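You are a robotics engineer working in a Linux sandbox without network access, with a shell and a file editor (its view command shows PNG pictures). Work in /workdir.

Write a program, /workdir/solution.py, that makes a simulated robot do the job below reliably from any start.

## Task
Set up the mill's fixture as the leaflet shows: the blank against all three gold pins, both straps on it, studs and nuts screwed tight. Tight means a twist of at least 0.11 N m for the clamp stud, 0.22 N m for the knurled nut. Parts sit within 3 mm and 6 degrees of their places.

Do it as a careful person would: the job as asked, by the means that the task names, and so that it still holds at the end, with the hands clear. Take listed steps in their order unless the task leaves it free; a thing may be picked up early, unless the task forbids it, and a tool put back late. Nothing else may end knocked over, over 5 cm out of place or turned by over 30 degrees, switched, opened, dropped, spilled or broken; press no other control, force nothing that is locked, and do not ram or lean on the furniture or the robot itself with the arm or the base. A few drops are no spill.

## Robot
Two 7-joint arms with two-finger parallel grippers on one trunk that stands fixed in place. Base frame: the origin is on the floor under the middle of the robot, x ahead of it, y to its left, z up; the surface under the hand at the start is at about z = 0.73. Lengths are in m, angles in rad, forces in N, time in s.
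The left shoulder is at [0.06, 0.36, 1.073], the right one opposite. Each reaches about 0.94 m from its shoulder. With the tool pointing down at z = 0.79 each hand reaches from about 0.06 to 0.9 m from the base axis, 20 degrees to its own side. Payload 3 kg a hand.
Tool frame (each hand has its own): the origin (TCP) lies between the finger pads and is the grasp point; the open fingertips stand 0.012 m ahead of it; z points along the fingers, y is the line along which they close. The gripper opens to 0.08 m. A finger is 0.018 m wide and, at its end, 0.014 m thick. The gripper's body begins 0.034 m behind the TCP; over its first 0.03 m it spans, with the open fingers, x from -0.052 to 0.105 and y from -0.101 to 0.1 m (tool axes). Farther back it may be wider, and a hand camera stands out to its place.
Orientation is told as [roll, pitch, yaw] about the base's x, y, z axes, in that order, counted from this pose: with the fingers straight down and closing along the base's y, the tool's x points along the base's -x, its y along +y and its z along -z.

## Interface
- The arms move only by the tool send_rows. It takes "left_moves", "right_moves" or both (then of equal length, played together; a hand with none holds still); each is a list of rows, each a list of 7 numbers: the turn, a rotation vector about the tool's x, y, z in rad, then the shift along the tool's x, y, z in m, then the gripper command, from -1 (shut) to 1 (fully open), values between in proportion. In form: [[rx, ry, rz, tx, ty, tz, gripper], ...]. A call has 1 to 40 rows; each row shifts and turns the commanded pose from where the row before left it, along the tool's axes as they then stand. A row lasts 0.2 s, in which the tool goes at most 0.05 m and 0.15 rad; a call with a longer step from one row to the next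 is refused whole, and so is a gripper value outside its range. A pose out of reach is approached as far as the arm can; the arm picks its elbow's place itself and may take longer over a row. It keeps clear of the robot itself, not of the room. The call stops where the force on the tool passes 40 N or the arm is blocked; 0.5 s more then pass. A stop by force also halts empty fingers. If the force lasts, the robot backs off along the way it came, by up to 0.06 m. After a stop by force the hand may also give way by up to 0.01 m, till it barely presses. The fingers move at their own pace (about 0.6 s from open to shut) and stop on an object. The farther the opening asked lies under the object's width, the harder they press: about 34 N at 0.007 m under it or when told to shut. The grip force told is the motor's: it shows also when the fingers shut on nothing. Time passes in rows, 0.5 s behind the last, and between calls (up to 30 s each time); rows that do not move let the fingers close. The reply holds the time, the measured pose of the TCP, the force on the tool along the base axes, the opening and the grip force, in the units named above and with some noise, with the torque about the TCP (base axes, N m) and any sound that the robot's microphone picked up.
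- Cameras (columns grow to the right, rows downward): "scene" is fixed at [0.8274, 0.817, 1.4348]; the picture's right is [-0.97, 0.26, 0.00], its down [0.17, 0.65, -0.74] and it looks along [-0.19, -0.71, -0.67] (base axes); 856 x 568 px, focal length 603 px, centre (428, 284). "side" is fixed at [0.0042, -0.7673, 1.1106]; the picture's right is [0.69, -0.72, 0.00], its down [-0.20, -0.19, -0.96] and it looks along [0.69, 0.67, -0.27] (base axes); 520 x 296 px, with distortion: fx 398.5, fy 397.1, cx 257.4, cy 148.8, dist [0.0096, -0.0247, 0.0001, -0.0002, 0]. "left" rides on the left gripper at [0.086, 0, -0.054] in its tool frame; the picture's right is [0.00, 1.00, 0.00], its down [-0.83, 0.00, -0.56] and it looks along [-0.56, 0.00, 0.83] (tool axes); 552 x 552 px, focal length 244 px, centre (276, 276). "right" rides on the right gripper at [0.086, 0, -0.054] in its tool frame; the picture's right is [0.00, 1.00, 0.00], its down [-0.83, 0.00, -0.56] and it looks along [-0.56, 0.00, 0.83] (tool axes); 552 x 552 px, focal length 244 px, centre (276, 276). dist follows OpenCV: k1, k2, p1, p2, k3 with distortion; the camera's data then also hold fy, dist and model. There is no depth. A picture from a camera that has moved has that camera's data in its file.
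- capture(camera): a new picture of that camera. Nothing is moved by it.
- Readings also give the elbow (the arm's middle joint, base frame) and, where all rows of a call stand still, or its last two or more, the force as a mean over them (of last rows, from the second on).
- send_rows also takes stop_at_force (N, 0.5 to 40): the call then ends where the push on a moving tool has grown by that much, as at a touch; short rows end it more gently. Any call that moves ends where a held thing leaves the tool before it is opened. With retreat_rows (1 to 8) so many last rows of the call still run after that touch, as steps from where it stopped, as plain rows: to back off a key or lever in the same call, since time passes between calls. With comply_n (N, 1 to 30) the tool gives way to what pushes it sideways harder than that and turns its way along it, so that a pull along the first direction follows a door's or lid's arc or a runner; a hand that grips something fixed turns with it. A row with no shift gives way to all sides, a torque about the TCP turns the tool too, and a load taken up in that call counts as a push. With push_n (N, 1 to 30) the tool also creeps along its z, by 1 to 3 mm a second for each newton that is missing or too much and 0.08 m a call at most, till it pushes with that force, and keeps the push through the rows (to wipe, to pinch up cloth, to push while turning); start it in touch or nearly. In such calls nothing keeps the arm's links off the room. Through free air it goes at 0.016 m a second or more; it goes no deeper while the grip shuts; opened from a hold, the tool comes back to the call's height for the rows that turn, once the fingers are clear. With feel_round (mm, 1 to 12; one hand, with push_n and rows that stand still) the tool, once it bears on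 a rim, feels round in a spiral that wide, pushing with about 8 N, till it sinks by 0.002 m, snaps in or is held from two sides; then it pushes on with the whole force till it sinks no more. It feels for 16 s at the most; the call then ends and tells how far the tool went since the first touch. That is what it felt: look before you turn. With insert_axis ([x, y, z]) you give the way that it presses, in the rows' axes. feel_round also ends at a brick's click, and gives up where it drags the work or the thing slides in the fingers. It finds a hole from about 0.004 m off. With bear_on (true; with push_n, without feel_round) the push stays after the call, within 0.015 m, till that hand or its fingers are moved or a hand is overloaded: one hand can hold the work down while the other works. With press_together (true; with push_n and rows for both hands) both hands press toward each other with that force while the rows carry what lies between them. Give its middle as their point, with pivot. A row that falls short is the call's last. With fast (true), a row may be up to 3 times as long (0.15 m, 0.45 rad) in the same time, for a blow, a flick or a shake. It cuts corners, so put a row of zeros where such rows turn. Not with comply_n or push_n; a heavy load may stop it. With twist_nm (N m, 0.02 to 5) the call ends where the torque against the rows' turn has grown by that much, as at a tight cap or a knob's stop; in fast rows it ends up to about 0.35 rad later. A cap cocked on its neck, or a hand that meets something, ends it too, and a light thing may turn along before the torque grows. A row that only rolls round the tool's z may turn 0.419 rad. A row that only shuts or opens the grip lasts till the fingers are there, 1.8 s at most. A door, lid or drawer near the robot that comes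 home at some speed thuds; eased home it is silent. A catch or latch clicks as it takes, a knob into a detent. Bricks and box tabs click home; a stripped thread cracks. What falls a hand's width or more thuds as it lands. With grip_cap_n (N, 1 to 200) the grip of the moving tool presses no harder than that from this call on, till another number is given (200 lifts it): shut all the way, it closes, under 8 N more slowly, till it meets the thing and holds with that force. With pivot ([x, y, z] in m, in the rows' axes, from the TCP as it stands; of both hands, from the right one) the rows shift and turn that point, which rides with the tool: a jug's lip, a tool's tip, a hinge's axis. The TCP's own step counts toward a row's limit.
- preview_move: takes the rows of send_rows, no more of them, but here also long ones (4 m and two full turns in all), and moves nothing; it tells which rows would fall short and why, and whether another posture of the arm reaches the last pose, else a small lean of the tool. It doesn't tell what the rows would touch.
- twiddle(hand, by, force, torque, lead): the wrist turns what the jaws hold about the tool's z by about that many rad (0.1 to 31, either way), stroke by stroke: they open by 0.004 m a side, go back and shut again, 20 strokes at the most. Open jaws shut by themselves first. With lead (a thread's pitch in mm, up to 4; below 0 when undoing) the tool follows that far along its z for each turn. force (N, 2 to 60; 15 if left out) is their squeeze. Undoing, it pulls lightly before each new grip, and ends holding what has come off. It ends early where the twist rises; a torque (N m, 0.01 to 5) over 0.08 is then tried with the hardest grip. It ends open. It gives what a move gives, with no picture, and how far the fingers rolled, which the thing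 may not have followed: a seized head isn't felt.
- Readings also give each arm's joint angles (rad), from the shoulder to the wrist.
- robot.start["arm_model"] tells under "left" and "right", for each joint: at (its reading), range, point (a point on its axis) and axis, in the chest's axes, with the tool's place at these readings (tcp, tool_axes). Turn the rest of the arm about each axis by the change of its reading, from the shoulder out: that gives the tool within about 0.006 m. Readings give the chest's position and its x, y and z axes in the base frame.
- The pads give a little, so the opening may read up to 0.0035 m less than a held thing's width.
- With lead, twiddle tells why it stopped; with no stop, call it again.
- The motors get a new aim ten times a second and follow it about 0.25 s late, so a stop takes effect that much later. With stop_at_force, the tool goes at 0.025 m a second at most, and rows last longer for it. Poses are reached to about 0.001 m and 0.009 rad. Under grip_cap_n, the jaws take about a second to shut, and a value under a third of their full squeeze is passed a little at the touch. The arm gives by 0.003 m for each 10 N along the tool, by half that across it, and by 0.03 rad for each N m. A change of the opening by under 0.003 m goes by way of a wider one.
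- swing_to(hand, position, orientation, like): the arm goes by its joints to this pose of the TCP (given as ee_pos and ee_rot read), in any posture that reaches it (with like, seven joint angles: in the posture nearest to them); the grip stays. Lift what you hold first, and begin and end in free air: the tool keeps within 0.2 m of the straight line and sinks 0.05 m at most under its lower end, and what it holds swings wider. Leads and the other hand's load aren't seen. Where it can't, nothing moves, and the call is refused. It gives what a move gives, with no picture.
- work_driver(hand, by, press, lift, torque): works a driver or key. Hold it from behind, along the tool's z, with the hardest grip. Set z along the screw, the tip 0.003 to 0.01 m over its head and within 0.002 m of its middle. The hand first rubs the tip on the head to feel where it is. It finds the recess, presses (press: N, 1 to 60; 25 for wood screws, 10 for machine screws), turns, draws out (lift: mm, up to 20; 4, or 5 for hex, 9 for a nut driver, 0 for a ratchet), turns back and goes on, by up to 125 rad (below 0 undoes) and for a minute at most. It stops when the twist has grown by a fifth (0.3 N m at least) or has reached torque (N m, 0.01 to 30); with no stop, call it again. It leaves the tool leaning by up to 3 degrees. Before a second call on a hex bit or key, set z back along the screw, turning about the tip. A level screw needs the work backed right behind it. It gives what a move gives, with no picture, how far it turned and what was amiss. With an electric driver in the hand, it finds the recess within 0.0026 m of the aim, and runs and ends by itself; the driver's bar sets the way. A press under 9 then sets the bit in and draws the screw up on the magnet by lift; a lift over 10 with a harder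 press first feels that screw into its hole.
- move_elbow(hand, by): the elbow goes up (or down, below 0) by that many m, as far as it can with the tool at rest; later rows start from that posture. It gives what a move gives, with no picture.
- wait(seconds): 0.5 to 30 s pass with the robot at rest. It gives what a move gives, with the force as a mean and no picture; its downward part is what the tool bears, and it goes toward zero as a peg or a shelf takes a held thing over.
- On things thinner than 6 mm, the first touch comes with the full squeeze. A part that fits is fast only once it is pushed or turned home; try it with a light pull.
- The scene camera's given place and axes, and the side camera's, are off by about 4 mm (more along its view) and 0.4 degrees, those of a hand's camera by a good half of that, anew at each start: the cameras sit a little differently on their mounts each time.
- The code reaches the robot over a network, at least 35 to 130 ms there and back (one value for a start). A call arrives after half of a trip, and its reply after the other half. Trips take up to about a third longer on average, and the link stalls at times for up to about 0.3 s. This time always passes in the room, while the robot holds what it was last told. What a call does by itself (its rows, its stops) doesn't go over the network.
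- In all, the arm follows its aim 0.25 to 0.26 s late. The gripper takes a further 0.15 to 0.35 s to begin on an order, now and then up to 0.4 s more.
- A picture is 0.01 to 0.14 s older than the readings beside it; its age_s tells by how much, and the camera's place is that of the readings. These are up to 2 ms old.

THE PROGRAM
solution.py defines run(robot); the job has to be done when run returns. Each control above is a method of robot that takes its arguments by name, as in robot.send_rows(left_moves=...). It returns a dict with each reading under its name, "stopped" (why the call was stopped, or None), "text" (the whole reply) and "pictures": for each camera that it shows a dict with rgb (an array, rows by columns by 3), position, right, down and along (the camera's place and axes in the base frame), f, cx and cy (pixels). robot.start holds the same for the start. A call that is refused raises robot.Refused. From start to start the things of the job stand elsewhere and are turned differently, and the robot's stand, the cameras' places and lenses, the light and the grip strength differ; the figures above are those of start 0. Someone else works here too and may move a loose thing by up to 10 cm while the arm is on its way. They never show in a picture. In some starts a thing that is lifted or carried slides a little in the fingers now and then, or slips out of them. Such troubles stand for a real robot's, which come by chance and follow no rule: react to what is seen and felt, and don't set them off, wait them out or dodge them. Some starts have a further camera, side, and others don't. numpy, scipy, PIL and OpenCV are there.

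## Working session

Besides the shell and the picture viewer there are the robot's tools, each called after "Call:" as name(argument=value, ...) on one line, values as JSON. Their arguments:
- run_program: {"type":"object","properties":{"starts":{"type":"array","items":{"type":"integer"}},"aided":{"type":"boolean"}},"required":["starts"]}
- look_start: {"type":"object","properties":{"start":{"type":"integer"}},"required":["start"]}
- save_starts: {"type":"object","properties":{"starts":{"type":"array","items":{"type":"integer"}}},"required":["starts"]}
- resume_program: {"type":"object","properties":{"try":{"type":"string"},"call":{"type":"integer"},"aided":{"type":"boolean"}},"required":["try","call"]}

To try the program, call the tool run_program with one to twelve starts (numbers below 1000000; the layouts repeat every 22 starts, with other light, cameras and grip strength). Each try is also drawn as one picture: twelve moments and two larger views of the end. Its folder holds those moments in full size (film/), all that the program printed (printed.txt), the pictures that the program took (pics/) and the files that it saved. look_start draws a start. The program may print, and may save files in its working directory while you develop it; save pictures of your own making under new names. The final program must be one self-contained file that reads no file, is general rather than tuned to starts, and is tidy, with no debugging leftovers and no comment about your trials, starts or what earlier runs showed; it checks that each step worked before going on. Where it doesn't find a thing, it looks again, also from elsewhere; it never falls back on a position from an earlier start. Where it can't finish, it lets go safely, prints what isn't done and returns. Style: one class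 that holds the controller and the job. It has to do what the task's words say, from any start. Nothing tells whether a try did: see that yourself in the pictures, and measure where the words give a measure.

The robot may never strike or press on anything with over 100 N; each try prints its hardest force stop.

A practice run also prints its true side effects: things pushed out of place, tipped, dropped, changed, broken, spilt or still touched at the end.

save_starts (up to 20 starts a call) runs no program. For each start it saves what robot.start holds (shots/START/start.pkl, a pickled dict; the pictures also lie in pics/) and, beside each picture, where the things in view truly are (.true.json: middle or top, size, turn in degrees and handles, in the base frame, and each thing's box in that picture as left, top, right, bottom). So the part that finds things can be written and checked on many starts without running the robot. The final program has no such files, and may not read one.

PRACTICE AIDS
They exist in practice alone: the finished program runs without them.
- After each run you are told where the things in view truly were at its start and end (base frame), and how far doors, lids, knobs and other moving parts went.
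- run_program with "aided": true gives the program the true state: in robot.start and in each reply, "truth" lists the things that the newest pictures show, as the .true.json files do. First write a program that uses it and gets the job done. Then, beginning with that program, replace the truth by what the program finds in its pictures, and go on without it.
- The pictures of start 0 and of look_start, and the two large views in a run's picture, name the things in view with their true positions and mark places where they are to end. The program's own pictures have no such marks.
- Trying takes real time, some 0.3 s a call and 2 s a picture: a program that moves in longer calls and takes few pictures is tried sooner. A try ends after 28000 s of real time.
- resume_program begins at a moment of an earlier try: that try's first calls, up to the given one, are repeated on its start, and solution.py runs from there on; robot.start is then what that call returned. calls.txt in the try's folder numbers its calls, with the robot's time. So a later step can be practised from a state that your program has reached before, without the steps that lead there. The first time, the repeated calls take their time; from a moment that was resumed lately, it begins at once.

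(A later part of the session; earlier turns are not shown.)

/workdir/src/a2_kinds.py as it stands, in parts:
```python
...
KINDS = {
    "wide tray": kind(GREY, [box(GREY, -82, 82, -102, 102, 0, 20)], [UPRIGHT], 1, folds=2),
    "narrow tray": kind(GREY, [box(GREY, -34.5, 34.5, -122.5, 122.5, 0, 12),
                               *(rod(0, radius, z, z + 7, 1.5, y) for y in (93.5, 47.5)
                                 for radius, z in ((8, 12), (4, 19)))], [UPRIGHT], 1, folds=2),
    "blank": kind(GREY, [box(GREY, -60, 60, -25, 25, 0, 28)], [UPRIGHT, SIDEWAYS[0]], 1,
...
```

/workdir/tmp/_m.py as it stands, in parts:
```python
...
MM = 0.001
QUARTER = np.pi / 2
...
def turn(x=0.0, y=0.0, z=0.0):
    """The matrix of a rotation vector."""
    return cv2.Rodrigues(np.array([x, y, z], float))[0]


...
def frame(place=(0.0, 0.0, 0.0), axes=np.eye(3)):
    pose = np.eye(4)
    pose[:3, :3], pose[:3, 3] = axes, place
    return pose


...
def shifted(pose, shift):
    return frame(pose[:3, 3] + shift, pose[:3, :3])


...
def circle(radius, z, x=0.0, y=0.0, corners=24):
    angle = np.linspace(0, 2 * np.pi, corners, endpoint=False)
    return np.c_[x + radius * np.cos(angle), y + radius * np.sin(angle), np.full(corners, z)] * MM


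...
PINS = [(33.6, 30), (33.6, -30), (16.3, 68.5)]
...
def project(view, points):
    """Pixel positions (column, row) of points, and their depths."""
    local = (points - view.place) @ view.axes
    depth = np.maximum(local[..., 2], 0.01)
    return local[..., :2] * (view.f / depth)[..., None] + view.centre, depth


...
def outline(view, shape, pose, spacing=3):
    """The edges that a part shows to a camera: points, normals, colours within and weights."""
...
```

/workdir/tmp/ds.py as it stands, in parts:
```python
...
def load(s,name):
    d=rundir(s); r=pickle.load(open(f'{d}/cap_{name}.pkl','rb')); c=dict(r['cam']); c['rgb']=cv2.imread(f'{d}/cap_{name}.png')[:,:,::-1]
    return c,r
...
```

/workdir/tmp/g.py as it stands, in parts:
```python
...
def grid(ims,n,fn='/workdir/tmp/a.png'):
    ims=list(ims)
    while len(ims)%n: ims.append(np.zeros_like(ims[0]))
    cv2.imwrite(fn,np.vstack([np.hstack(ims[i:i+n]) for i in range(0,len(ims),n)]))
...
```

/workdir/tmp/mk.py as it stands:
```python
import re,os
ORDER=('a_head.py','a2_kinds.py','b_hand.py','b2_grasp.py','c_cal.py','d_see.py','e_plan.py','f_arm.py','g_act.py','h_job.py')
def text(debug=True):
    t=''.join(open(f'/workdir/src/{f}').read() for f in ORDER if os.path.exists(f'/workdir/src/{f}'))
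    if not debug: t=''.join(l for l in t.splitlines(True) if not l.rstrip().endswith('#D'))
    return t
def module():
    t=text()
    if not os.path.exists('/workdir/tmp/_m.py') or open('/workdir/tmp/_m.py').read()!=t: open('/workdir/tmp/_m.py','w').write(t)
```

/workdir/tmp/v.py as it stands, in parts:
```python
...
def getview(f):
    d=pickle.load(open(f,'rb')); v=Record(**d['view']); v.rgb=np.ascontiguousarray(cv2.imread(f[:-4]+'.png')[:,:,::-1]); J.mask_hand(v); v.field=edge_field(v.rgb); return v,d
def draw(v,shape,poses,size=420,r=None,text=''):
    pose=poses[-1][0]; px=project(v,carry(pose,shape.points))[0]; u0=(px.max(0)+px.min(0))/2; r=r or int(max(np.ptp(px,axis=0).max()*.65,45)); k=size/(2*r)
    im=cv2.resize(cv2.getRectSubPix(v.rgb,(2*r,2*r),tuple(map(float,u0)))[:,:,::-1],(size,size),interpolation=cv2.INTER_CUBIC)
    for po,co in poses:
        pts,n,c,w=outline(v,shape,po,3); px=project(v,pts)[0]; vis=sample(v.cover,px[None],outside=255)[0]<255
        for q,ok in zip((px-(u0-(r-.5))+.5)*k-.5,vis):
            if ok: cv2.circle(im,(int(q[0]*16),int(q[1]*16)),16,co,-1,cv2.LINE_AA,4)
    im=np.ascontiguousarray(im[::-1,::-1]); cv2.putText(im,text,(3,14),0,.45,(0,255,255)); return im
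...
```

View /workdir/runs/016_start9/film.png

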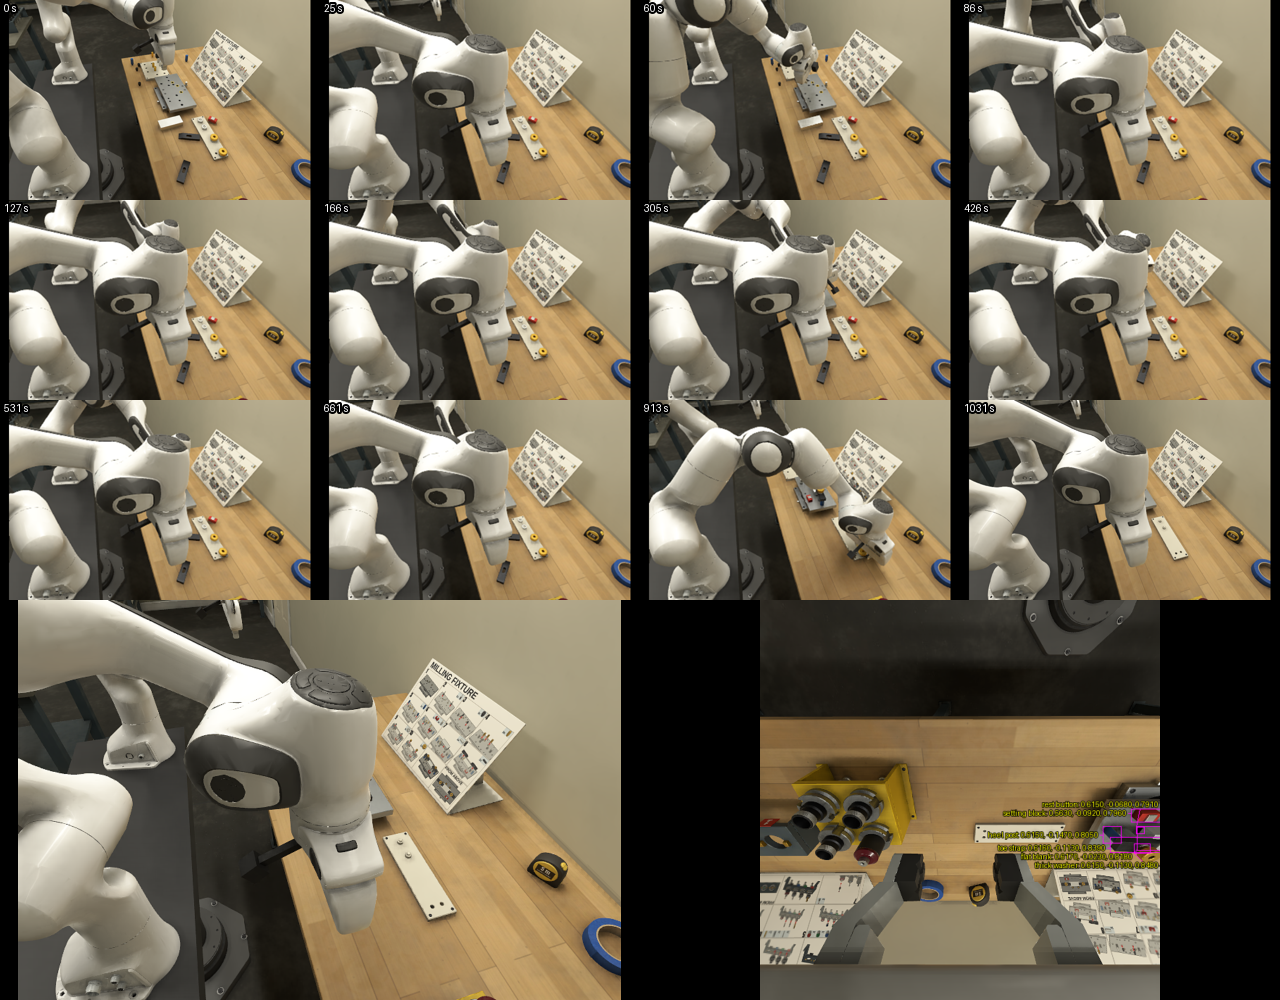

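```bash
cd /workdir; cat tmp/v.py; python tmp/v.py $PWD/runs/016_start9/0290_held_blank.pkl $PWD/runs/016_start9/0301_placed_blank.pkl $PWD/runs/016_start9/0315_placed_strap.pkl $PWD/runs/016_start9/0329_placed_strap.pkl $PWD/runs/016_start9/0403_placed_nut.pkl $PWD/runs/016_start9/0449_placed_nut.pkl; cat runs/016_start1/log.txt | grep -v "travel" | awk '{ $3=""; $4=""; print }' | grep -A200 "MOVE blank" | cut -c1-220 | head -40
```

```text
"""v.py file.pkl ... : overlays prior (red) and fitted (green) outlines"""
import sys,pickle,cv2,numpy as np; sys.path.insert(0,'/workdir/tmp')
import mk; mk.module()
from _m import *
import g
J=FixtureJob.__new__(FixtureJob)
def getview(f):
    d=pickle.load(open(f,'rb')); v=Record(**d['view']); v.rgb=np.ascontiguousarray(cv2.imread(f[:-4]+'.png')[:,:,::-1]); J.mask_hand(v); v.field=edge_field(v.rgb); return v,d
def draw(v,shape,poses,size=420,r=None,text=''):
    pose=poses[-1][0]; px=project(v,carry(pose,shape.points))[0]; u0=(px.max(0)+px.min(0))/2; r=r or int(max(np.ptp(px,axis=0).max()*.65,45)); k=size/(2*r)
    im=cv2.resize(cv2.getRectSubPix(v.rgb,(2*r,2*r),tuple(map(float,u0)))[:,:,::-1],(size,size),interpolation=cv2.INTER_CUBIC)
    for po,co in poses:
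        pts,n,c,w=outline(v,shape,po,3); px=project(v,pts)[0]; vis=sample(v.cover,px[None],outside=255)[0]<255
        for q,ok in zip((px-(u0-(r-.5))+.5)*k-.5,vis):
            if ok: cv2.circle(im,(int(q[0]*16),int(q[1]*16)),16,co,-1,cv2.LINE_AA,4)
    im=np.ascontiguousarray(im[::-1,::-1]); cv2.putText(im,text,(3,14),0,.45,(0,255,255)); return im
if __name__=='__main__':
    ims=[]; n=len(sys.argv)-1; size=420 if n<=8 else 300
    for f in sys.argv[1:]:
        f=f[:-4]+'.pkl'; v,d=getview(f); t=f.split('start')[-1][:-4]
        if 'pose' in d: ims.append(draw(v,KINDS[d['name_']],[(d['prior'],(0,0,255)),(d['pose'],(0,255,0))],size,text=t))
        else:
            im=cv2.resize(v.rgb[::-1,::-1,::-1],(size,size),interpolation=cv2.INTER_AREA); cv2.putText(im,t,(3,14),0,.45,(0,255,255)); ims.append(im)
    g.grid(ims,min(n,4 if n<=8 else 6))
290 638.6   MOVE blank right final risk 1.35 grasp 1.00 50 [11.39 0. 30.58] tilts [20. 20.] from [ 498.74 -305.88 730.17] to [ 612.92 -121.89 804.17] shift [0. 0. 0.]
293 648.2   hover blank score -0.01 moved [-0.45 -0.27 0. ] 0.53 others [('strap', 0.72)]
299 662.0   search blank []
299 662.0   inspect blank [ 498.74 -305.88 744.17] 0.04 -> 0 None
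305 675.5   search blank [0.8]
305 675.5   inspect blank [ 498.74 -305.88 744.17] 0.16 -> 0.80 [ 434.44 -276.84 744.17] tilt 0
311 690.8   search blank [0.8]
311 690.8   inspect blank [ 434.44 -276.84 744.17] 0.04 -> 0.80 [ 434.22 -276.75 744.17] tilt 0
311 690.8   MOVE blank left final risk 0.39 grasp 0.19 50 [-9. 0. 18.33] tilts [0. 0.] from [ 434.22 -276.75 730.17] to [ 612.92 -121.89 804.17] shift [0. 0. 0.]
314 700.9   hover blank score 0.54 moved [-0.14 1.4 -0. ] 1.96 others []
316 704.2   down [0.61 0.08 0.19] [0.2, -1.0, -0.6]
317 706.1   gripped 50.10 50 [-0.8, -1.4, 0.4] 42.20
318 707.9   lifted 50.10 [1.3, 0.5, -4.2]
320 711.7   held blank edges 0.43 0.66 shift [-0.22 0. 1.48] turn [-0. 0.37 0. ]
322 713.5   above [-0.04 0.36 -0.89]
323 713.5   .. send_rows {'stop_at_force': 4} | stopped in row 2 (left hand): the force on the tool changed by as much as was asked; the commanded pose now lies on the row's line, as far along as the tool got
323 715.4   touch 0.42 [-0.24 -0.34] [0.3, 0.5, -2.4]
324 716.4   slid pos [ 611.6 -106.9 824.6] q7 -0.61 F [-1.3, -5.5, -4.2] T [-0.05, 0.0, -0.07] w 50.1 grip 42.00 None
325 717.3   slid pos [ 616.8 -107.3 823.6] q7 -0.62 F [-3.1, -5.9, -2.9] T [0.0, 0.06, -0.05] w 50.1 grip 41.80 None
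327 718.9   .. send_rows {'stop_at_force': 9} | stopped in row 1 (left hand): the force on the tool changed by as much as was asked; the commanded pose now lies on the row's line, as far along as the tool got
327 720.1   pushed pos [ 621.5 -106.9 824.2] q7 -0.64 F [-4.8, 1.1, 1.9] T [-0.03, 0.01, -0.01] w 58.3 grip 2.50 stopped in row 1 (left hand): the force on the tool changed by as much as was asked; the commanded pose now
331 723.5   placed blank score 0.28 edges 0.28 off [ 0.31 -0.03 -0.05] -0.99
331 723.5   MOVE strap right final risk 0.93 grasp 0.56 30 [ 1.22 0. 16.89] tilts [10. 10.] from [ 473.16 -518.56 730.17] to [614.79 -26.89 832.17] shift [0. 0. 0.]
334 733.2   hover strap score 0.75 moved [0.18 0.7 0. ] 0.82 others [('strap', 0.76)]
336 736.5   down [ 0.27 1.46 -0.27] [0.3, 0.1, 0.0]
337 737.7   gripped 29.70 30 [-0.9, 1.5, 2.3] 41.70
338 739.5   lifted 29.70 [0.3, -0.4, -2.0]
340 744.5   held strap edges 0.76 0.78 shift [-0.04 0.06 0.48] turn [-0. -0.49 0.01]
342 746.2   above [-0.95 0.65 -0.68]
343 746.2   .. send_rows {'stop_at_force': 4} | stopped in row 3 (right hand): the force on the tool changed by as much as was asked; the commanded pose now lies on the row's line, as far along as the tool got
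343 748.8   touch -1.38 [ 0.65 -0.45] [0.2, 0.1, -3.3]
346 751.2   placed strap score 0.74 edges 0.74 off [ 0.86 -0.07 -2.2 ] -0.13
346 751.2   MOVE strap right final risk 0.63 grasp 0.38 30 [ 0. 0. 17.] tilts [0. 0.] from [ 547.58 -419.49 730.17] to [ 615.04 -212.89 832.17] shift [0. 0. 0.]
348 756.4   hover strap score 0.69 moved [ 0.59 0.13 -0. ] 0.74 others [('washer', 0.5)]
350 759.7   down [ 0.72 0.46 -0.77] [-0.3, 0.2, 0.6]
351 760.9   gripped 29.70 30 [-0.1, 0.1, -0.4] 42.00
352 762.7   lifted 29.70 [0.7, 0.2, -2.3]
354 767.5   held strap edges 0.65 0.69 shift [ 0.45 -0.02 0.49] turn [ 0. -0.03 -0. ]
356 769.4   above [0.83 0.28 0.28]
357 769.4   .. send_rows {'stop_at_force': 4} | stopped in row 2 (right hand): the force on the tool changed by as much as was asked; the commanded pose now lies on the row's line, as far along as the tool got
```

View /workdir/tmp/a.png

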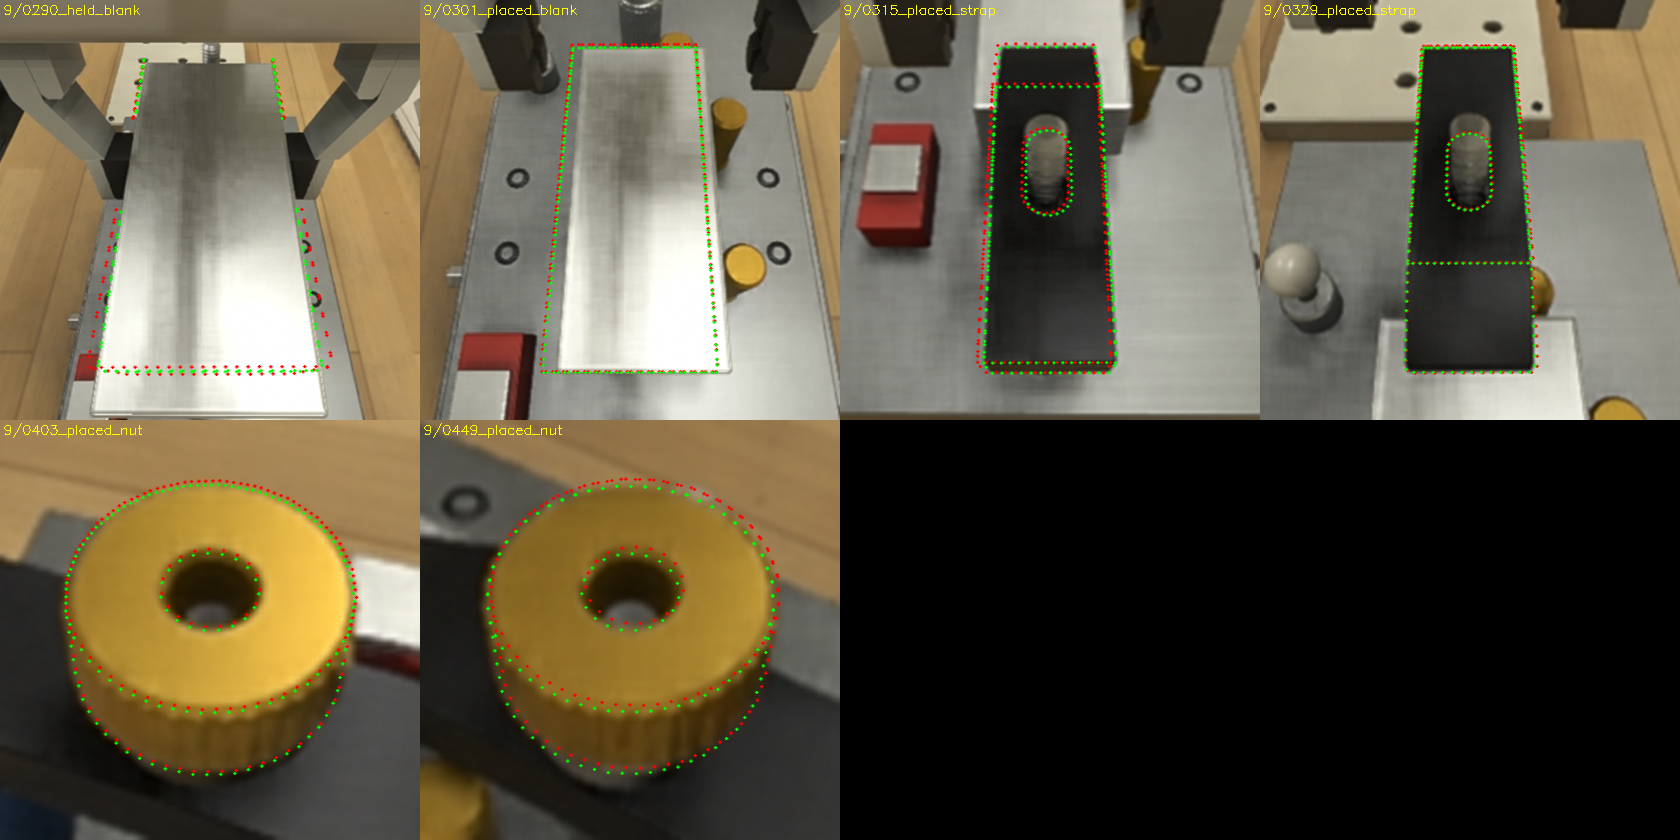

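```bash
cd /workdir; ls runs/016_start1/*placed*.pkl | tail -7; python - <<'E'
import sys,glob; sys.path.insert(0,'tmp')
from v import *
ims=[]
fs=sorted(glob.glob('/workdir/runs/016_start1/*placed*.pkl'))[-7:]+sorted(glob.glob('/workdir/runs/016_start1/*held_nut*.pkl'))
d0=pickle.load(open(fs[0],'rb')); nominal=shifted(d0['prior'],np.array([2.5,2.5,0])*MM)
for f in sorted(fs):
    v,d=getview(f); ims.append(draw(v,KINDS['blank'],[(nominal,(0,0,255))],400,r=200,text=f[-22:]))
g.grid(ims,5)
E
cat runs/016_start1/log.txt | grep -v "travel" | awk '{ $3=""; $4=""; print }' | grep -A200 "MOVE washer" | cut -c1-200 | grep -v "send_rows" | head -90
```

```text
runs/016_start1/0331_placed_blank.pkl
runs/016_start1/0346_placed_strap.pkl
runs/016_start1/0361_placed_strap.pkl
runs/016_start1/0376_placed_washer.pkl
runs/016_start1/0391_placed_washer.pkl
runs/016_start1/0456_placed_nut.pkl
runs/016_start1/0502_placed_nut.pkl
361 781.8   MOVE washer right final risk 0.17 grasp 0.07 26 [0. 0. 9.5] tilts [0. 0.] from [ 680.55 -343.46 750.17] to [ 615.04 -212.89 846.17] shift [0. 0. 0.]
363 785.3   hover washer score 0.60 moved [-0.04 0.79 -0. ] 0.79 others [('nut', 0.69), ('washer', 0.51)]
365 788.6   down [-0.6 0.87 0.63] [0.7, 0.3, 0.9]
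366 789.6   gripped 24.30 26 [0.3, -0.6, 0.2] 42.10
367 791.4   lifted 24.30 [0.4, 0.6, 0.2]
369 794.4   held washer edges 0.43 0.53 shift [-0.42 -0.01 -0.41] turn [-0. 0.12 -0. ]
371 796.2   above [-0.39 0.26 -0.02]
372 797.5   touch 15.28 [0.01 0.36] [-0.1, -0.4, -0.6]
373 805.3   felt 1.28 [-0.29 0.46] [0.1, 1.4, 0.3]
376 807.7   placed washer score 0.65 edges 0.65 off [-0.18 0.06 0.09] 0.00
376 807.7   MOVE washer right final risk 0.17 grasp 0.07 26 [0. 0. 9.5] tilts [0. 0.] from [ 680.49 -389.28 750.17] to [614.79 -26.89 846.17] shift [0. 0. 0.]
378 811.3   hover washer score 0.62 moved [ 0.02 0.77 -0. ] 0.77 others [('nut', 0.8), ('nut', 0.73)]
380 814.6   down [-0.01 0.71 -0.47] [0.0, -0.3, 0.0]
381 815.8   gripped 24.40 26 [-0.1, -0.6, 0.7] 41.90
382 817.6   lifted 24.40 [0.0, 0.5, -0.9]
384 821.8   held washer edges 0.59 0.70 shift [-0.52 -0. -0.23] turn [0. 0.74 0. ]
386 823.6   above [-0.26 -0.13 0.89]
387 824.9   touch 14.29 [-0.26 1.07] [0.5, 1.0, -0.5]
388 831.3   felt 2.19 [-0.26 0.77] [0.6, 1.2, 0.8]
391 833.7   placed washer score 0.61 edges 0.61 off [ 0.35 -0.02 0.34] 0.00
397 845.8   search nut [0.76]
397 845.8   inspect nut [ 630.15 -366.91 742.44] 0.04 -> 0.76 [ 630.69 -367.55 742.37] tilt 11
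397 845.8   MOVE nut right relay risk 2.59 grasp 0.58 34 [ 1.22 0. 23.89] tilts [ 5.52 10. ] from [ 632.67 -367.55 732.05] to [455. 15. 730.17] shift [0. 0. 0.]
399 850.5   hover nut score 0.82 moved [ 0.1 -0.37 -0. ] 0.38 others [('nut', 0.63)]
401 853.8   down [ 0.2 0.54 -0.82] [0.3, -0.3, -0.1]
402 855.5   gripped 33.20 34 [0.6, 0.1, -0.8] 41.80
403 857.4   lifted 33.20 [-0.1, -0.4, -0.3]
405 862.9   held nut edges 0.42 0.71 shift [ 0.44 -0.03 0.75] turn [-0. 0.14 -0. ]
407 864.7   above [-0.5 -0.46 0.12]
408 866.0   touch -2.18 [-0.4 -0.26] [0.3, 0.1, -0.3]
410 868.2   MOVE nut right final risk 0.20 grasp 0.04 34 [ 0. 0. 18.] tilts [0. 0.] from [455. 15. 730.17] to [ 615.04 -212.89 851.17] shift [0. 0. 0.]
412 870.5   hover nut score 0.72 moved [-0.23 -1.4 -0. ] 1.42 others []
414 873.8   down [-0.47 0.6 0.23] [0.5, 0.4, -0.1]
415 875.0   gripped 33.20 34 [-0.2, -0.6, 0.0] 41.60
416 876.8   lifted 33.20 [-0.2, -0.3, -0.4]
418 884.3   held nut edges 0.59 0.65 shift [-0.23 0.02 -0.32] turn [-0. 0.29 0. ]
420 886.0   above [ 0.82 -0.05 0.29]
421 887.3   touch 11.68 [ 0.72 -0.25] [-0.1, -0.3, -0.6]
422 895.5   started pos [ 615.2 -212.4 877. ] q7 1.57 F [-3.7, 0.4, 5.1] T [-0.03, 0.03, -0.04] w 32.6 grip 42.50 None
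423 896.7   pulled pos [ 615.1 -212.5 877.1] q7 1.57 F [-1.6, 0.3, -1.3] T [0.02, 0.04, 0.02] w 32.6 grip 42.30 stopped in row 1 (right hand): the force on the tool changed by as much as was asked; th
426 903.7   shut pos [ 615.3 -212.8 881.6] q7 -3.50 F [-4.1, 2.7, 0.0] T [0.02, 0.04, 0.02] w 33.7 grip 11.20 None
427 907.1   stroke 11.8 pos [ 615.4 -211.8 880.4] q7 1.82 F [-2.0, 3.6, -0.1] T [-0.02, 0.02, 0.02] w 33.0 grip 7.90 None
430 914.7   shut pos [ 615. -213. 880.] q7 -3.50 F [-2.9, 2.9, 0.6] T [0.04, 0.03, -0.01] w 32.9 grip 11.10 None
431 918.1   stroke 10.4 pos [ 615.2 -212.8 878.7] q7 1.82 F [0.3, 4.3, 0.5] T [0.0, 0.0, 0.01] w 32.9 grip 10.80 None
434 925.6   shut pos [ 614.9 -213. 880.2] q7 -3.50 F [-2.6, 2.7, 0.5] T [-0.01, 0.01, 0.0] w 33.2 grip 11.40 None
435 929.0   stroke 9.0 pos [ 615.1 -213.1 878.6] q7 1.82 F [-3.2, 5.3, -0.7] T [0.08, 0.13, -0.01] w 33.0 grip 11.10 None
438 936.4   shut pos [ 614.7 -213.4 877.9] q7 -3.50 F [-1.3, 4.2, 0.1] T [-0.02, 0.01, -0.01] w 33.0 grip 11.50 None
439 939.8   stroke 7.7 pos [ 615.1 -212.8 876.9] q7 1.83 F [-1.6, 4.5, 0.5] T [0.01, 0.02, -0.01] w 32.8 grip 9.70 None
442 947.2   shut pos [ 615. -213.4 878.2] q7 -3.49 F [-2.0, 4.4, 0.9] T [0.03, 0.01, 0.01] w 32.9 grip 10.30 None
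443 950.6   stroke 6.3 pos [ 615.1 -213.2 876.4] q7 1.83 F [-2.8, 3.7, 1.6] T [0.03, -0.03, -0.03] w 33.2 grip 9.60 None
446 958.2   shut pos [ 614.5 -213.4 876.3] q7 -3.49 F [-3.3, 3.5, 1.4] T [0.03, 0.0, -0.04] w 33.3 grip 9.90 None
447 961.5   stroke 5.0 pos [ 615.8 -214.2 874.8] q7 1.15 F [2.7, -2.2, -0.7] T [-0.01, -0.04, 0.0] w 32.9 grip 10.00 stopped in row 14 (right hand): the torque grew by the amount asked; the commanded 
450 968.5   shut pos [ 615.2 -212.4 875.5] q7 -3.46 F [0.9, -0.7, 0.2] T [-0.02, 0.02, -0.01] w 33.9 grip 12.30 None
451 969.4   stroke 3.6 pos [ 615.3 -212.3 875.7] q7 -3.41 F [-2.0, -0.8, 1.6] T [0.04, 0.1, -0.03] w 32.7 grip 7.60 stopped in row 2 (right hand): the torque grew by the amount asked; the commanded po
453 970.7   .. twiddle {'hand': 'right', 'by': 12, 'force': 30, 'torque': 0.32, 'lead': 1.5} | fingers rolled: 0.733 strokes: 2 stopped: the twist at the wrist rose to the torque asked for
453 988.0   twiddle stopped: the twist at the wrist rose to the torque asked for {'stopped': 'the twist at the wrist rose to the torque asked for', 'clock': 988.0, 'fingers rolled': 0.733, 'strokes': 
456 990.5   placed nut score 0.73 edges 0.73 off [ 0.15 -0.03 -0.73] 0.00
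456 990.5   MOVE nut right final risk 0.14 grasp 0.04 34 [ 0. 0. 18.] tilts [0. 0.] from [ 622.56 -486.65 730.17] to [614.79 -26.89 851.17] shift [0. 0. 0.]
458 998.7   hover nut score 0.69 moved [0.83 0.05 0. ] 0.83 others []
460 1002.0   down [-0.6 0.4 0.83] [-0.3, -0.3, 1.1]
461 1003.4   gripped 33.50 34 [0.0, -1.1, -0.1] 41.80
462 1005.2   lifted 33.50 [0.6, -0.4, -1.9]
464 1013.5   held nut edges 0.58 0.68 shift [-0.34 0.01 -0.43] turn [0. 0.19 0. ]
466 1015.2   above [-0.28 0.34 -0.01]
467 1016.7   touch 7.89 [-1.18 -0.46] [-0.2, -0.6, -0.5]
468 1025.0   started pos [615.3 -27.5 876.8] q7 1.65 F [-3.6, 0.3, 4.5] T [0.07, 0.12, 0.02] w 33.5 grip 41.80 None
469 1026.2   pulled pos [615.3 -27.5 876.8] q7 1.65 F [0.4, 0.6, -0.3] T [0.02, 0.01, 0.0] w 33.5 grip 42.30 stopped in row 1 (right hand): the force on the tool changed by as much as was asked; the c
472 1033.4   shut pos [614.7 -27.5 881.5] q7 -3.33 F [-1.9, 2.2, 0.6] T [-0.01, 0.01, -0.02] w 32.9 grip 12.80 None
473 1036.8   stroke 11.8 pos [615.2 -28. 880.1] q7 1.90 F [-3.4, 2.1, 3.8] T [-0.04, 0.03, -0.01] w 32.9 grip 13.10 None
476 1044.2   shut pos [614.6 -27.5 880.6] q7 -3.33 F [-2.5, 1.8, 0.5] T [-0.01, -0.01, 0.02] w 32.8 grip 11.80 None
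477 1047.6   stroke 10.4 pos [614.9 -27.4 879.3] q7 1.89 F [-0.5, 4.5, 0.1] T [0.01, 0.05, 0.0] w 32.9 grip 10.80 None
480 1054.6   shut pos [614.9 -27.2 879.6] q7 -3.32 F [-3.0, 2.1, 1.2] T [0.03, -0.05, -0.01] w 32.9 grip 12.20 None
481 1058.4   stroke 9.0 pos [615. -26.7 878.3] q7 1.90 F [-3.1, 1.8, 0.9] T [-0.02, -0.1, 0.02] w 32.6 grip 10.80 None
484 1065.3   shut pos [614.7 -27.8 878.7] q7 -3.32 F [-2.6, 1.6, 0.1] T [0.0, 0.0, -0.03] w 33.0 grip 11.00 None
485 1068.8   stroke 7.7 pos [614.9 -27. 877.4] q7 1.89 F [1.3, 3.9, 0.0] T [0.01, 0.01, -0.06] w 32.8 grip 10.00 None
488 1075.7   shut pos [614.5 -28. 877.3] q7 -3.33 F [-3.2, 0.8, 0.4] T [-0.01, -0.01, -0.01] w 32.9 grip 11.90 None
489 1079.1   stroke 6.3 pos [615. -27.4 876. ] q7 1.90 F [-1.1, 4.3, -0.5] T [-0.01, 0.03, -0.04] w 32.8 grip 10.40 None
492 1086.4   shut pos [614.5 -27.9 876.7] q7 -3.32 F [-1.4, 1.5, 0.3] T [0.01, 0.02, 0.08] w 33.0 grip 11.90 None
493 1089.2   stroke 5.0 pos [615.4 -27. 875.5] q7 0.31 F [0.1, 0.3, 0.4] T [0.09, 0.05, -0.17] w 32.9 grip 11.60 stopped in row 12 (right hand): the torque grew by the amount asked; the commanded pose
496 1097.2   shut pos [614.5 -27.8 874.7] q7 -3.32 F [0.2, 0.3, -0.7] T [0.0, -0.02, 0.0] w 33.7 grip 12.50 None
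497 1098.1   stroke 3.6 pos [614.4 -27.6 875.2] q7 -3.27 F [-0.4, 2.2, 0.8] T [-0.04, -0.05, -0.11] w 33.4 grip 11.80 stopped in row 2 (right hand): the torque grew by the amount asked; the commanded 
499 1100.2   .. twiddle {'hand': 'right', 'by': 12, 'force': 30, 'torque': 0.32, 'lead': 1.5} | fingers rolled: 0.908 strokes: 2 stopped: the twist at the wrist rose to the torque asked for
499 1117.9   twiddle stopped: the twist at the wrist rose to the torque asked for {'stopped': 'the twist at the wrist rose to the torque asked for', 'clock': 1117.9, 'fingers rolled': 0.908, 'strokes'
502 1120.3   placed nut score 0.75 edges 0.75 off [ 0.36 -0.18 -0.47] 0.00
```

View /workdir/tmp/a.png

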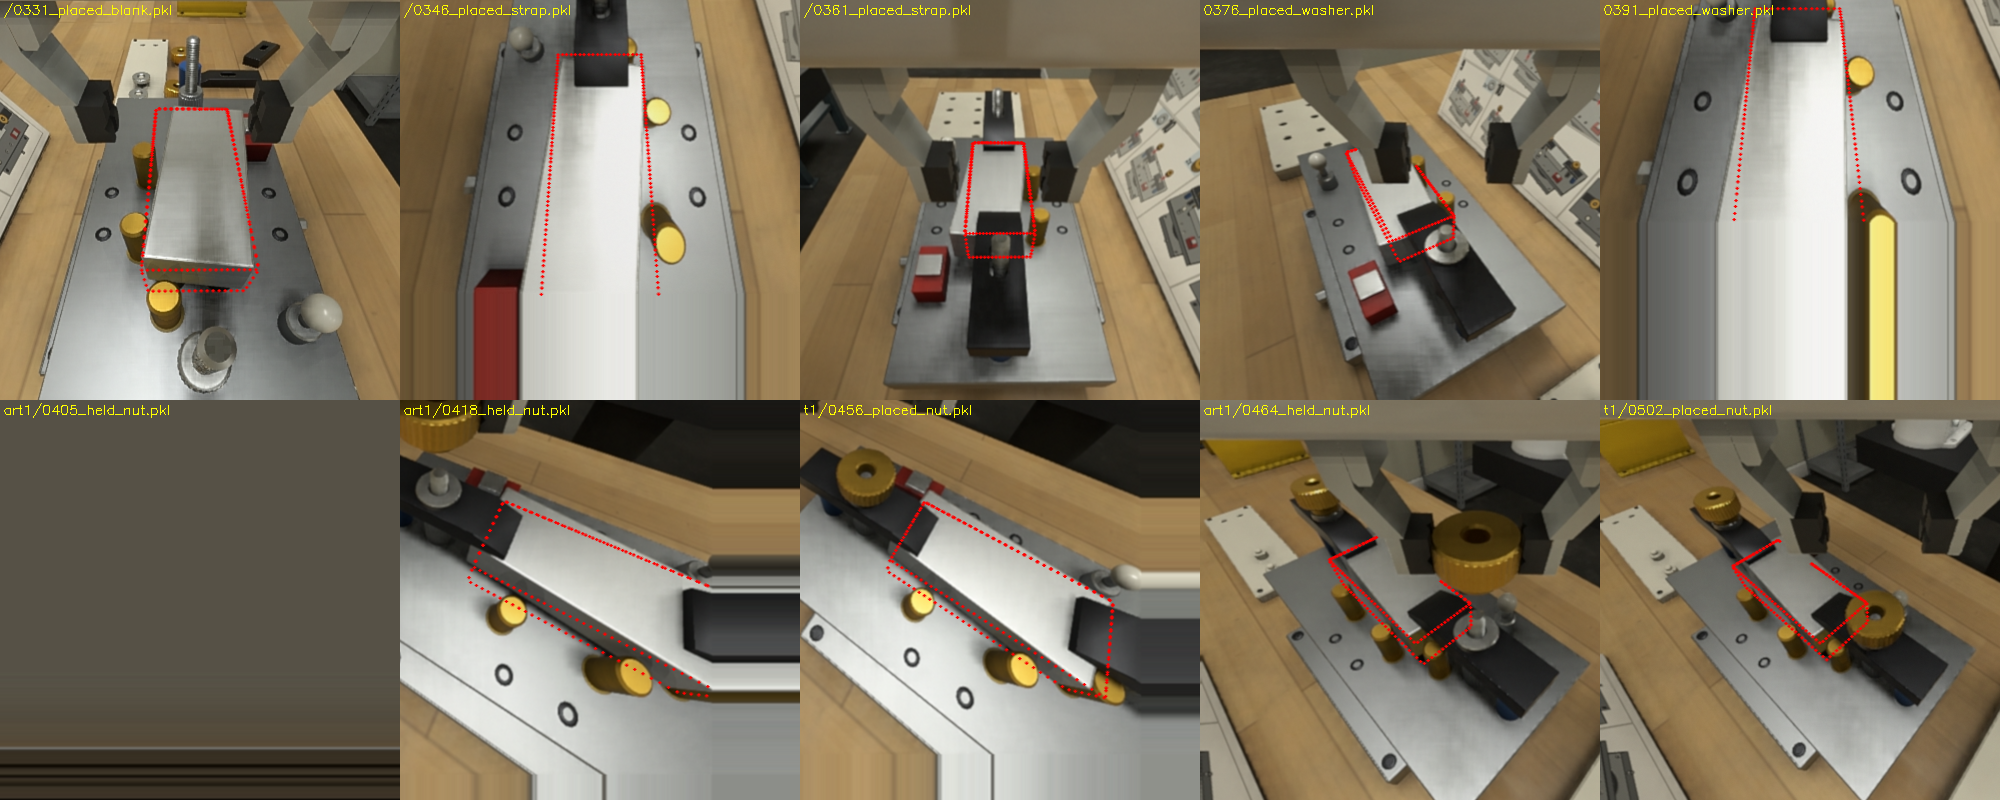

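```bash
cd /workdir; ls runs/016_start9 | grep -v -E "^0[0-9]{3}_" ; cat runs/016_start9/printed.txt | head; ls runs/016_start9/film; grep -E "gripped|placed|touch|felt|held" runs/016_start9/log.txt | awk '{ $3=""; $4=""; print }' | cut -c1-150 | head -60; sed -n 285,303p runs/016_start9/calls.txt | cut -c1-250
```

```text
calls.txt
film
film.png
log.txt
pics
printed.txt
solution.py
00_0s.png
01_25s.png
02_60s.png
03_86s.png
04_127s.png
05_166s.png
06_305s.png
07_426s.png
08_531s.png
09_661s.png
10_913s.png
11_1031s.png
56 108.8   gripped 9.00 10 [-0.1, 0.2, 0.0] 41.20
59 116.1   held stud edges 0.71 0.72 shift [-0.07 0.01 0.14] turn [ 0. -0.59 -0. ]
62 119.0   touch 9.27 [ 0.69 -0.3 ] [-0.5, 0.0, -1.1]
93 254.8   placed stud score 0.62 edges 0.62 off [ 0.38 -0.27 0.44] 0.00
98 262.8   gripped 9.50 10 [0.7, 0.0, 0.0] 40.40
101 270.2   held stud edges 0.71 0.73 shift [-0.1 0. 0.2] turn [ 0. -0.82 0. ]
104 273.1   touch 9.23 [ 0.48 -0.65] [0.8, 0.9, 0.0]
135 405.9   placed stud score 0.59 edges 0.59 off [-0.23 0.12 0.16] -0.00
140 418.6   gripped 16.10 18 [0.1, 0.0, 0.5] 40.90
143 426.4   held button edges 0.67 0.68 shift [ 0.05 -0. 0.35] turn [-0. -0.15 -0. ]
146 429.8   touch -0.10 [0.91 1.22] [0.2, 2.7, 1.8]
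149 432.1   placed button score 0.89 edges 0.89 off [ 0.04 -0.02 -0.95] 0.00
154 442.4   gripped 16.70 18 [-0.2, 0.4, 0.7] 41.00
157 451.0   held button edges 0.60 0.62 shift [-0.15 0. 0.2 ] turn [-0. -0.02 -0. ]
160 454.2   touch -0.10 [1.38 0.22] [1.3, 1.9, 12.1]
163 457.3   placed button score 0.85 edges 0.85 off [-0.12 0.19 -1.06] -0.00
169 473.8   gripped 16.30 18 [0.5, -0.3, 0.0] 41.10
172 478.9   held button edges 0.61 0.63 shift [-0.07 0. 0.3 ] turn [-0. -0.26 0. ]
175 482.2   touch -0.51 [-0.46 -0.41] [-0.7, -0.9, 0.8]
178 484.8   placed button score 0.85 edges 0.85 off [-0.06 0. -1.22] 0.00
184 497.4   gripped 15.30 16 [-0.7, 0.7, -1.2] 40.40
187 504.0   held pin edges 0.37 0.36 shift [-0.19 -0.01 -0.26] turn [-0. -0.16 0. ]
190 507.1   touch 10.98 [1.47 0.4 ] [-0.9, 1.3, 1.7]
191 507.1   .. send_rows {'push_n': 14, 'feel_round': 3, 'insert_axis': [-0.002999995500002025, -0.0019999896666796834, 0.9999935000130415]} | the lef
191 510.7   felt 0.08 [1.47 1.6 ] [0.2, 0.6, 0.7]
194 513.0   placed pin score 0.76 edges 0.86 off [-0.13 0.12 -0.88] -0.00
199 521.8   gripped 15.40 16 [-0.8, -0.4, 0.6] 41.60
202 527.8   held pin edges 0.35 0.60 shift [-0.28 -0. 0.48] turn [ 0. -1.37 0. ]
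205 530.9   touch -0.05 [-0.16 0.61] [-5.2, 3.4, 11.0]
208 534.3   placed pin score 0.79 edges 0.84 off [-0.25 -0.19 -1.27] -0.00
213 543.6   gripped 14.70 16 [-0.3, -0.5, 0.7] 41.40
216 550.6   held pin edges 0.42 0.52 shift [-0.5 -0.02 0.08] turn [ 0. -1.04 0. ]
219 553.7   touch 0.17 [-0.14 -0.6 ] [-3.1, 4.1, 10.3]
222 557.0   placed pin score 0.77 edges 0.77 off [-0.19 0.09 -1.14] 0.00
227 566.8   gripped 19.70 20 [0.2, -0.2, 0.2] 40.70
230 574.5   held post edges 0.31 0.42 shift [ 0.18 -0.02 0.33] turn [-0. -0.04 -0. ]
233 577.7   touch 10.03 [0.73 0.55] [0.2, 0.9, -1.3]
234 577.7   .. send_rows {'push_n': 14, 'feel_round': 3, 'insert_axis': [-0.17804564038223072, -0.0, 0.9840222304099036]} | the left tool went since t
234 580.4   felt 0.12 [0.43 1.15] [0.5, 0.7, 1.6]
237 582.8   placed post score 0.43 edges 0.69 off [-0.13 -0.05 -0.61] 0.00
242 592.5   gripped 19.40 20 [-0.1, -0.1, 0.5] 41.80
245 598.5   held post edges 0.63 0.66 shift [-0.5 -0.02 0.61] turn [ 0. 0.32 -0. ]
248 601.9   touch -0.29 [1.02 0.46] [0.1, 0.2, -0.7]
251 604.3   placed post score 0.80 edges 0.80 off [-0.2 -0.08 -0.86] -0.00
257 618.5   gripped 41.60 42 [0.4, -0.9, -0.6] 40.70
260 627.1   held block edges 0.76 0.80 shift [-0.65 0.03 0.2 ] turn [0. 0.22 0. ]
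263 630.2   touch -0.42 [-0.29 0.11] [-4.2, -2.4, 9.1]
266 633.2   placed block score 0.82 edges 0.82 off [-0.36 -0.06 -0.79] -0.03
272 650.6   gripped 14.40 16 [0.2, -0.2, -0.3] 40.90
275 656.2   held ball edges 0.61 0.61 shift [-0.11 -0.03 0.02] turn [ 0. -0.03 0. ]
278 659.3   touch -0.01 [ 0.61 -0.44] [-0.9, 1.4, 10.7]
281 662.1   placed ball score 0.69 edges 0.69 off [ 0.03 0. -0.4 ] -0.00
287 679.4   gripped 49.70 50 [-0.6, 0.0, 2.5] 40.20
290 686.2   held blank edges 0.05 0.34 shift [-0.57 -0.03 2.21] turn [-0. -2.81 0.01]
293 689.8   touch -0.75 [-1.27 -0.11] [0.8, 0.6, -3.2]
301 697.7   placed blank score 0.25 edges 0.25 off [ 0.12 -0.26 -1.47] 0.03
306 707.4   gripped 29.80 30 [-0.5, -0.7, -0.2] 41.30
309 713.5   held strap edges 0.66 0.69 shift [ 0.12 -0.02 -0.4 ] turn [ 0. 0.37 -0. ]
312 717.6   touch 0.28 [0.77 0. ] [0.2, 0.6, -2.9]
315 719.9   placed strap score 0.76 edges 0.76 off [ 0.93 0.18 -1.47] 0.38
285 675.5 s send_rows
286 677.7 s send_rows
287 679.4 s send_rows
288 681.2 s send_rows
289 686.2 s send_rows
290 686.2 s capture
291 687.0 s send_rows
292 687.8 s send_rows
293 689.8 s send_rows
294 690.7 s send_rows
295 692.0 s send_rows
296 693.3 s send_rows
297 694.5 s send_rows
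298 695.2 s send_rows
299 696.5 s send_rows
300 697.7 s send_rows
301 697.7 s capture
302 703.0 s send_rows
303 703.1 s capture
```

```bash
cd /workdir; python - <<'E'
import sys,glob; sys.path.insert(0,'tmp')
from v import *
ims=[]
for f in ['/workdir/runs/016_start9/0301_placed_blank.pkl','/workdir/runs/016_start1/0331_placed_blank.pkl']:
    v,d=getview(f); fx=d['prior']@np.linalg.inv(frame(np.array([-2,-2,14])*MM,turn(z=QUARTER)))
    if fx[0,0]<0: fx=d['prior']@np.linalg.inv(frame(np.array([-2,-2,14])*MM,turn(z=-QUARTER)))
    k=3; im=cv2.resize(v.rgb[:,:,::-1],None,fx=k,fy=k,interpolation=cv2.INTER_CUBIC)
    for name,pl,yaw in [('pin',(*p,-12),0) for p in PINS]+[('blank',(0.6,0.5,14),QUARTER)]:
        po=fx@frame(np.array(pl)*MM,turn(z=yaw)); px=project(v,outline(v,KINDS[name],po,3)[0])[0]
        for q in (px+.5)*k-.5: cv2.circle(im,(int(q[0]*16),int(q[1]*16)),16,(0,0,255),-1,cv2.LINE_AA,4)
    ims.append(im[::-1,::-1][600:1656,400:1300])
cv2.imwrite('tmp/a.png',np.hstack(ims))
E
```

```text
(no output)
```

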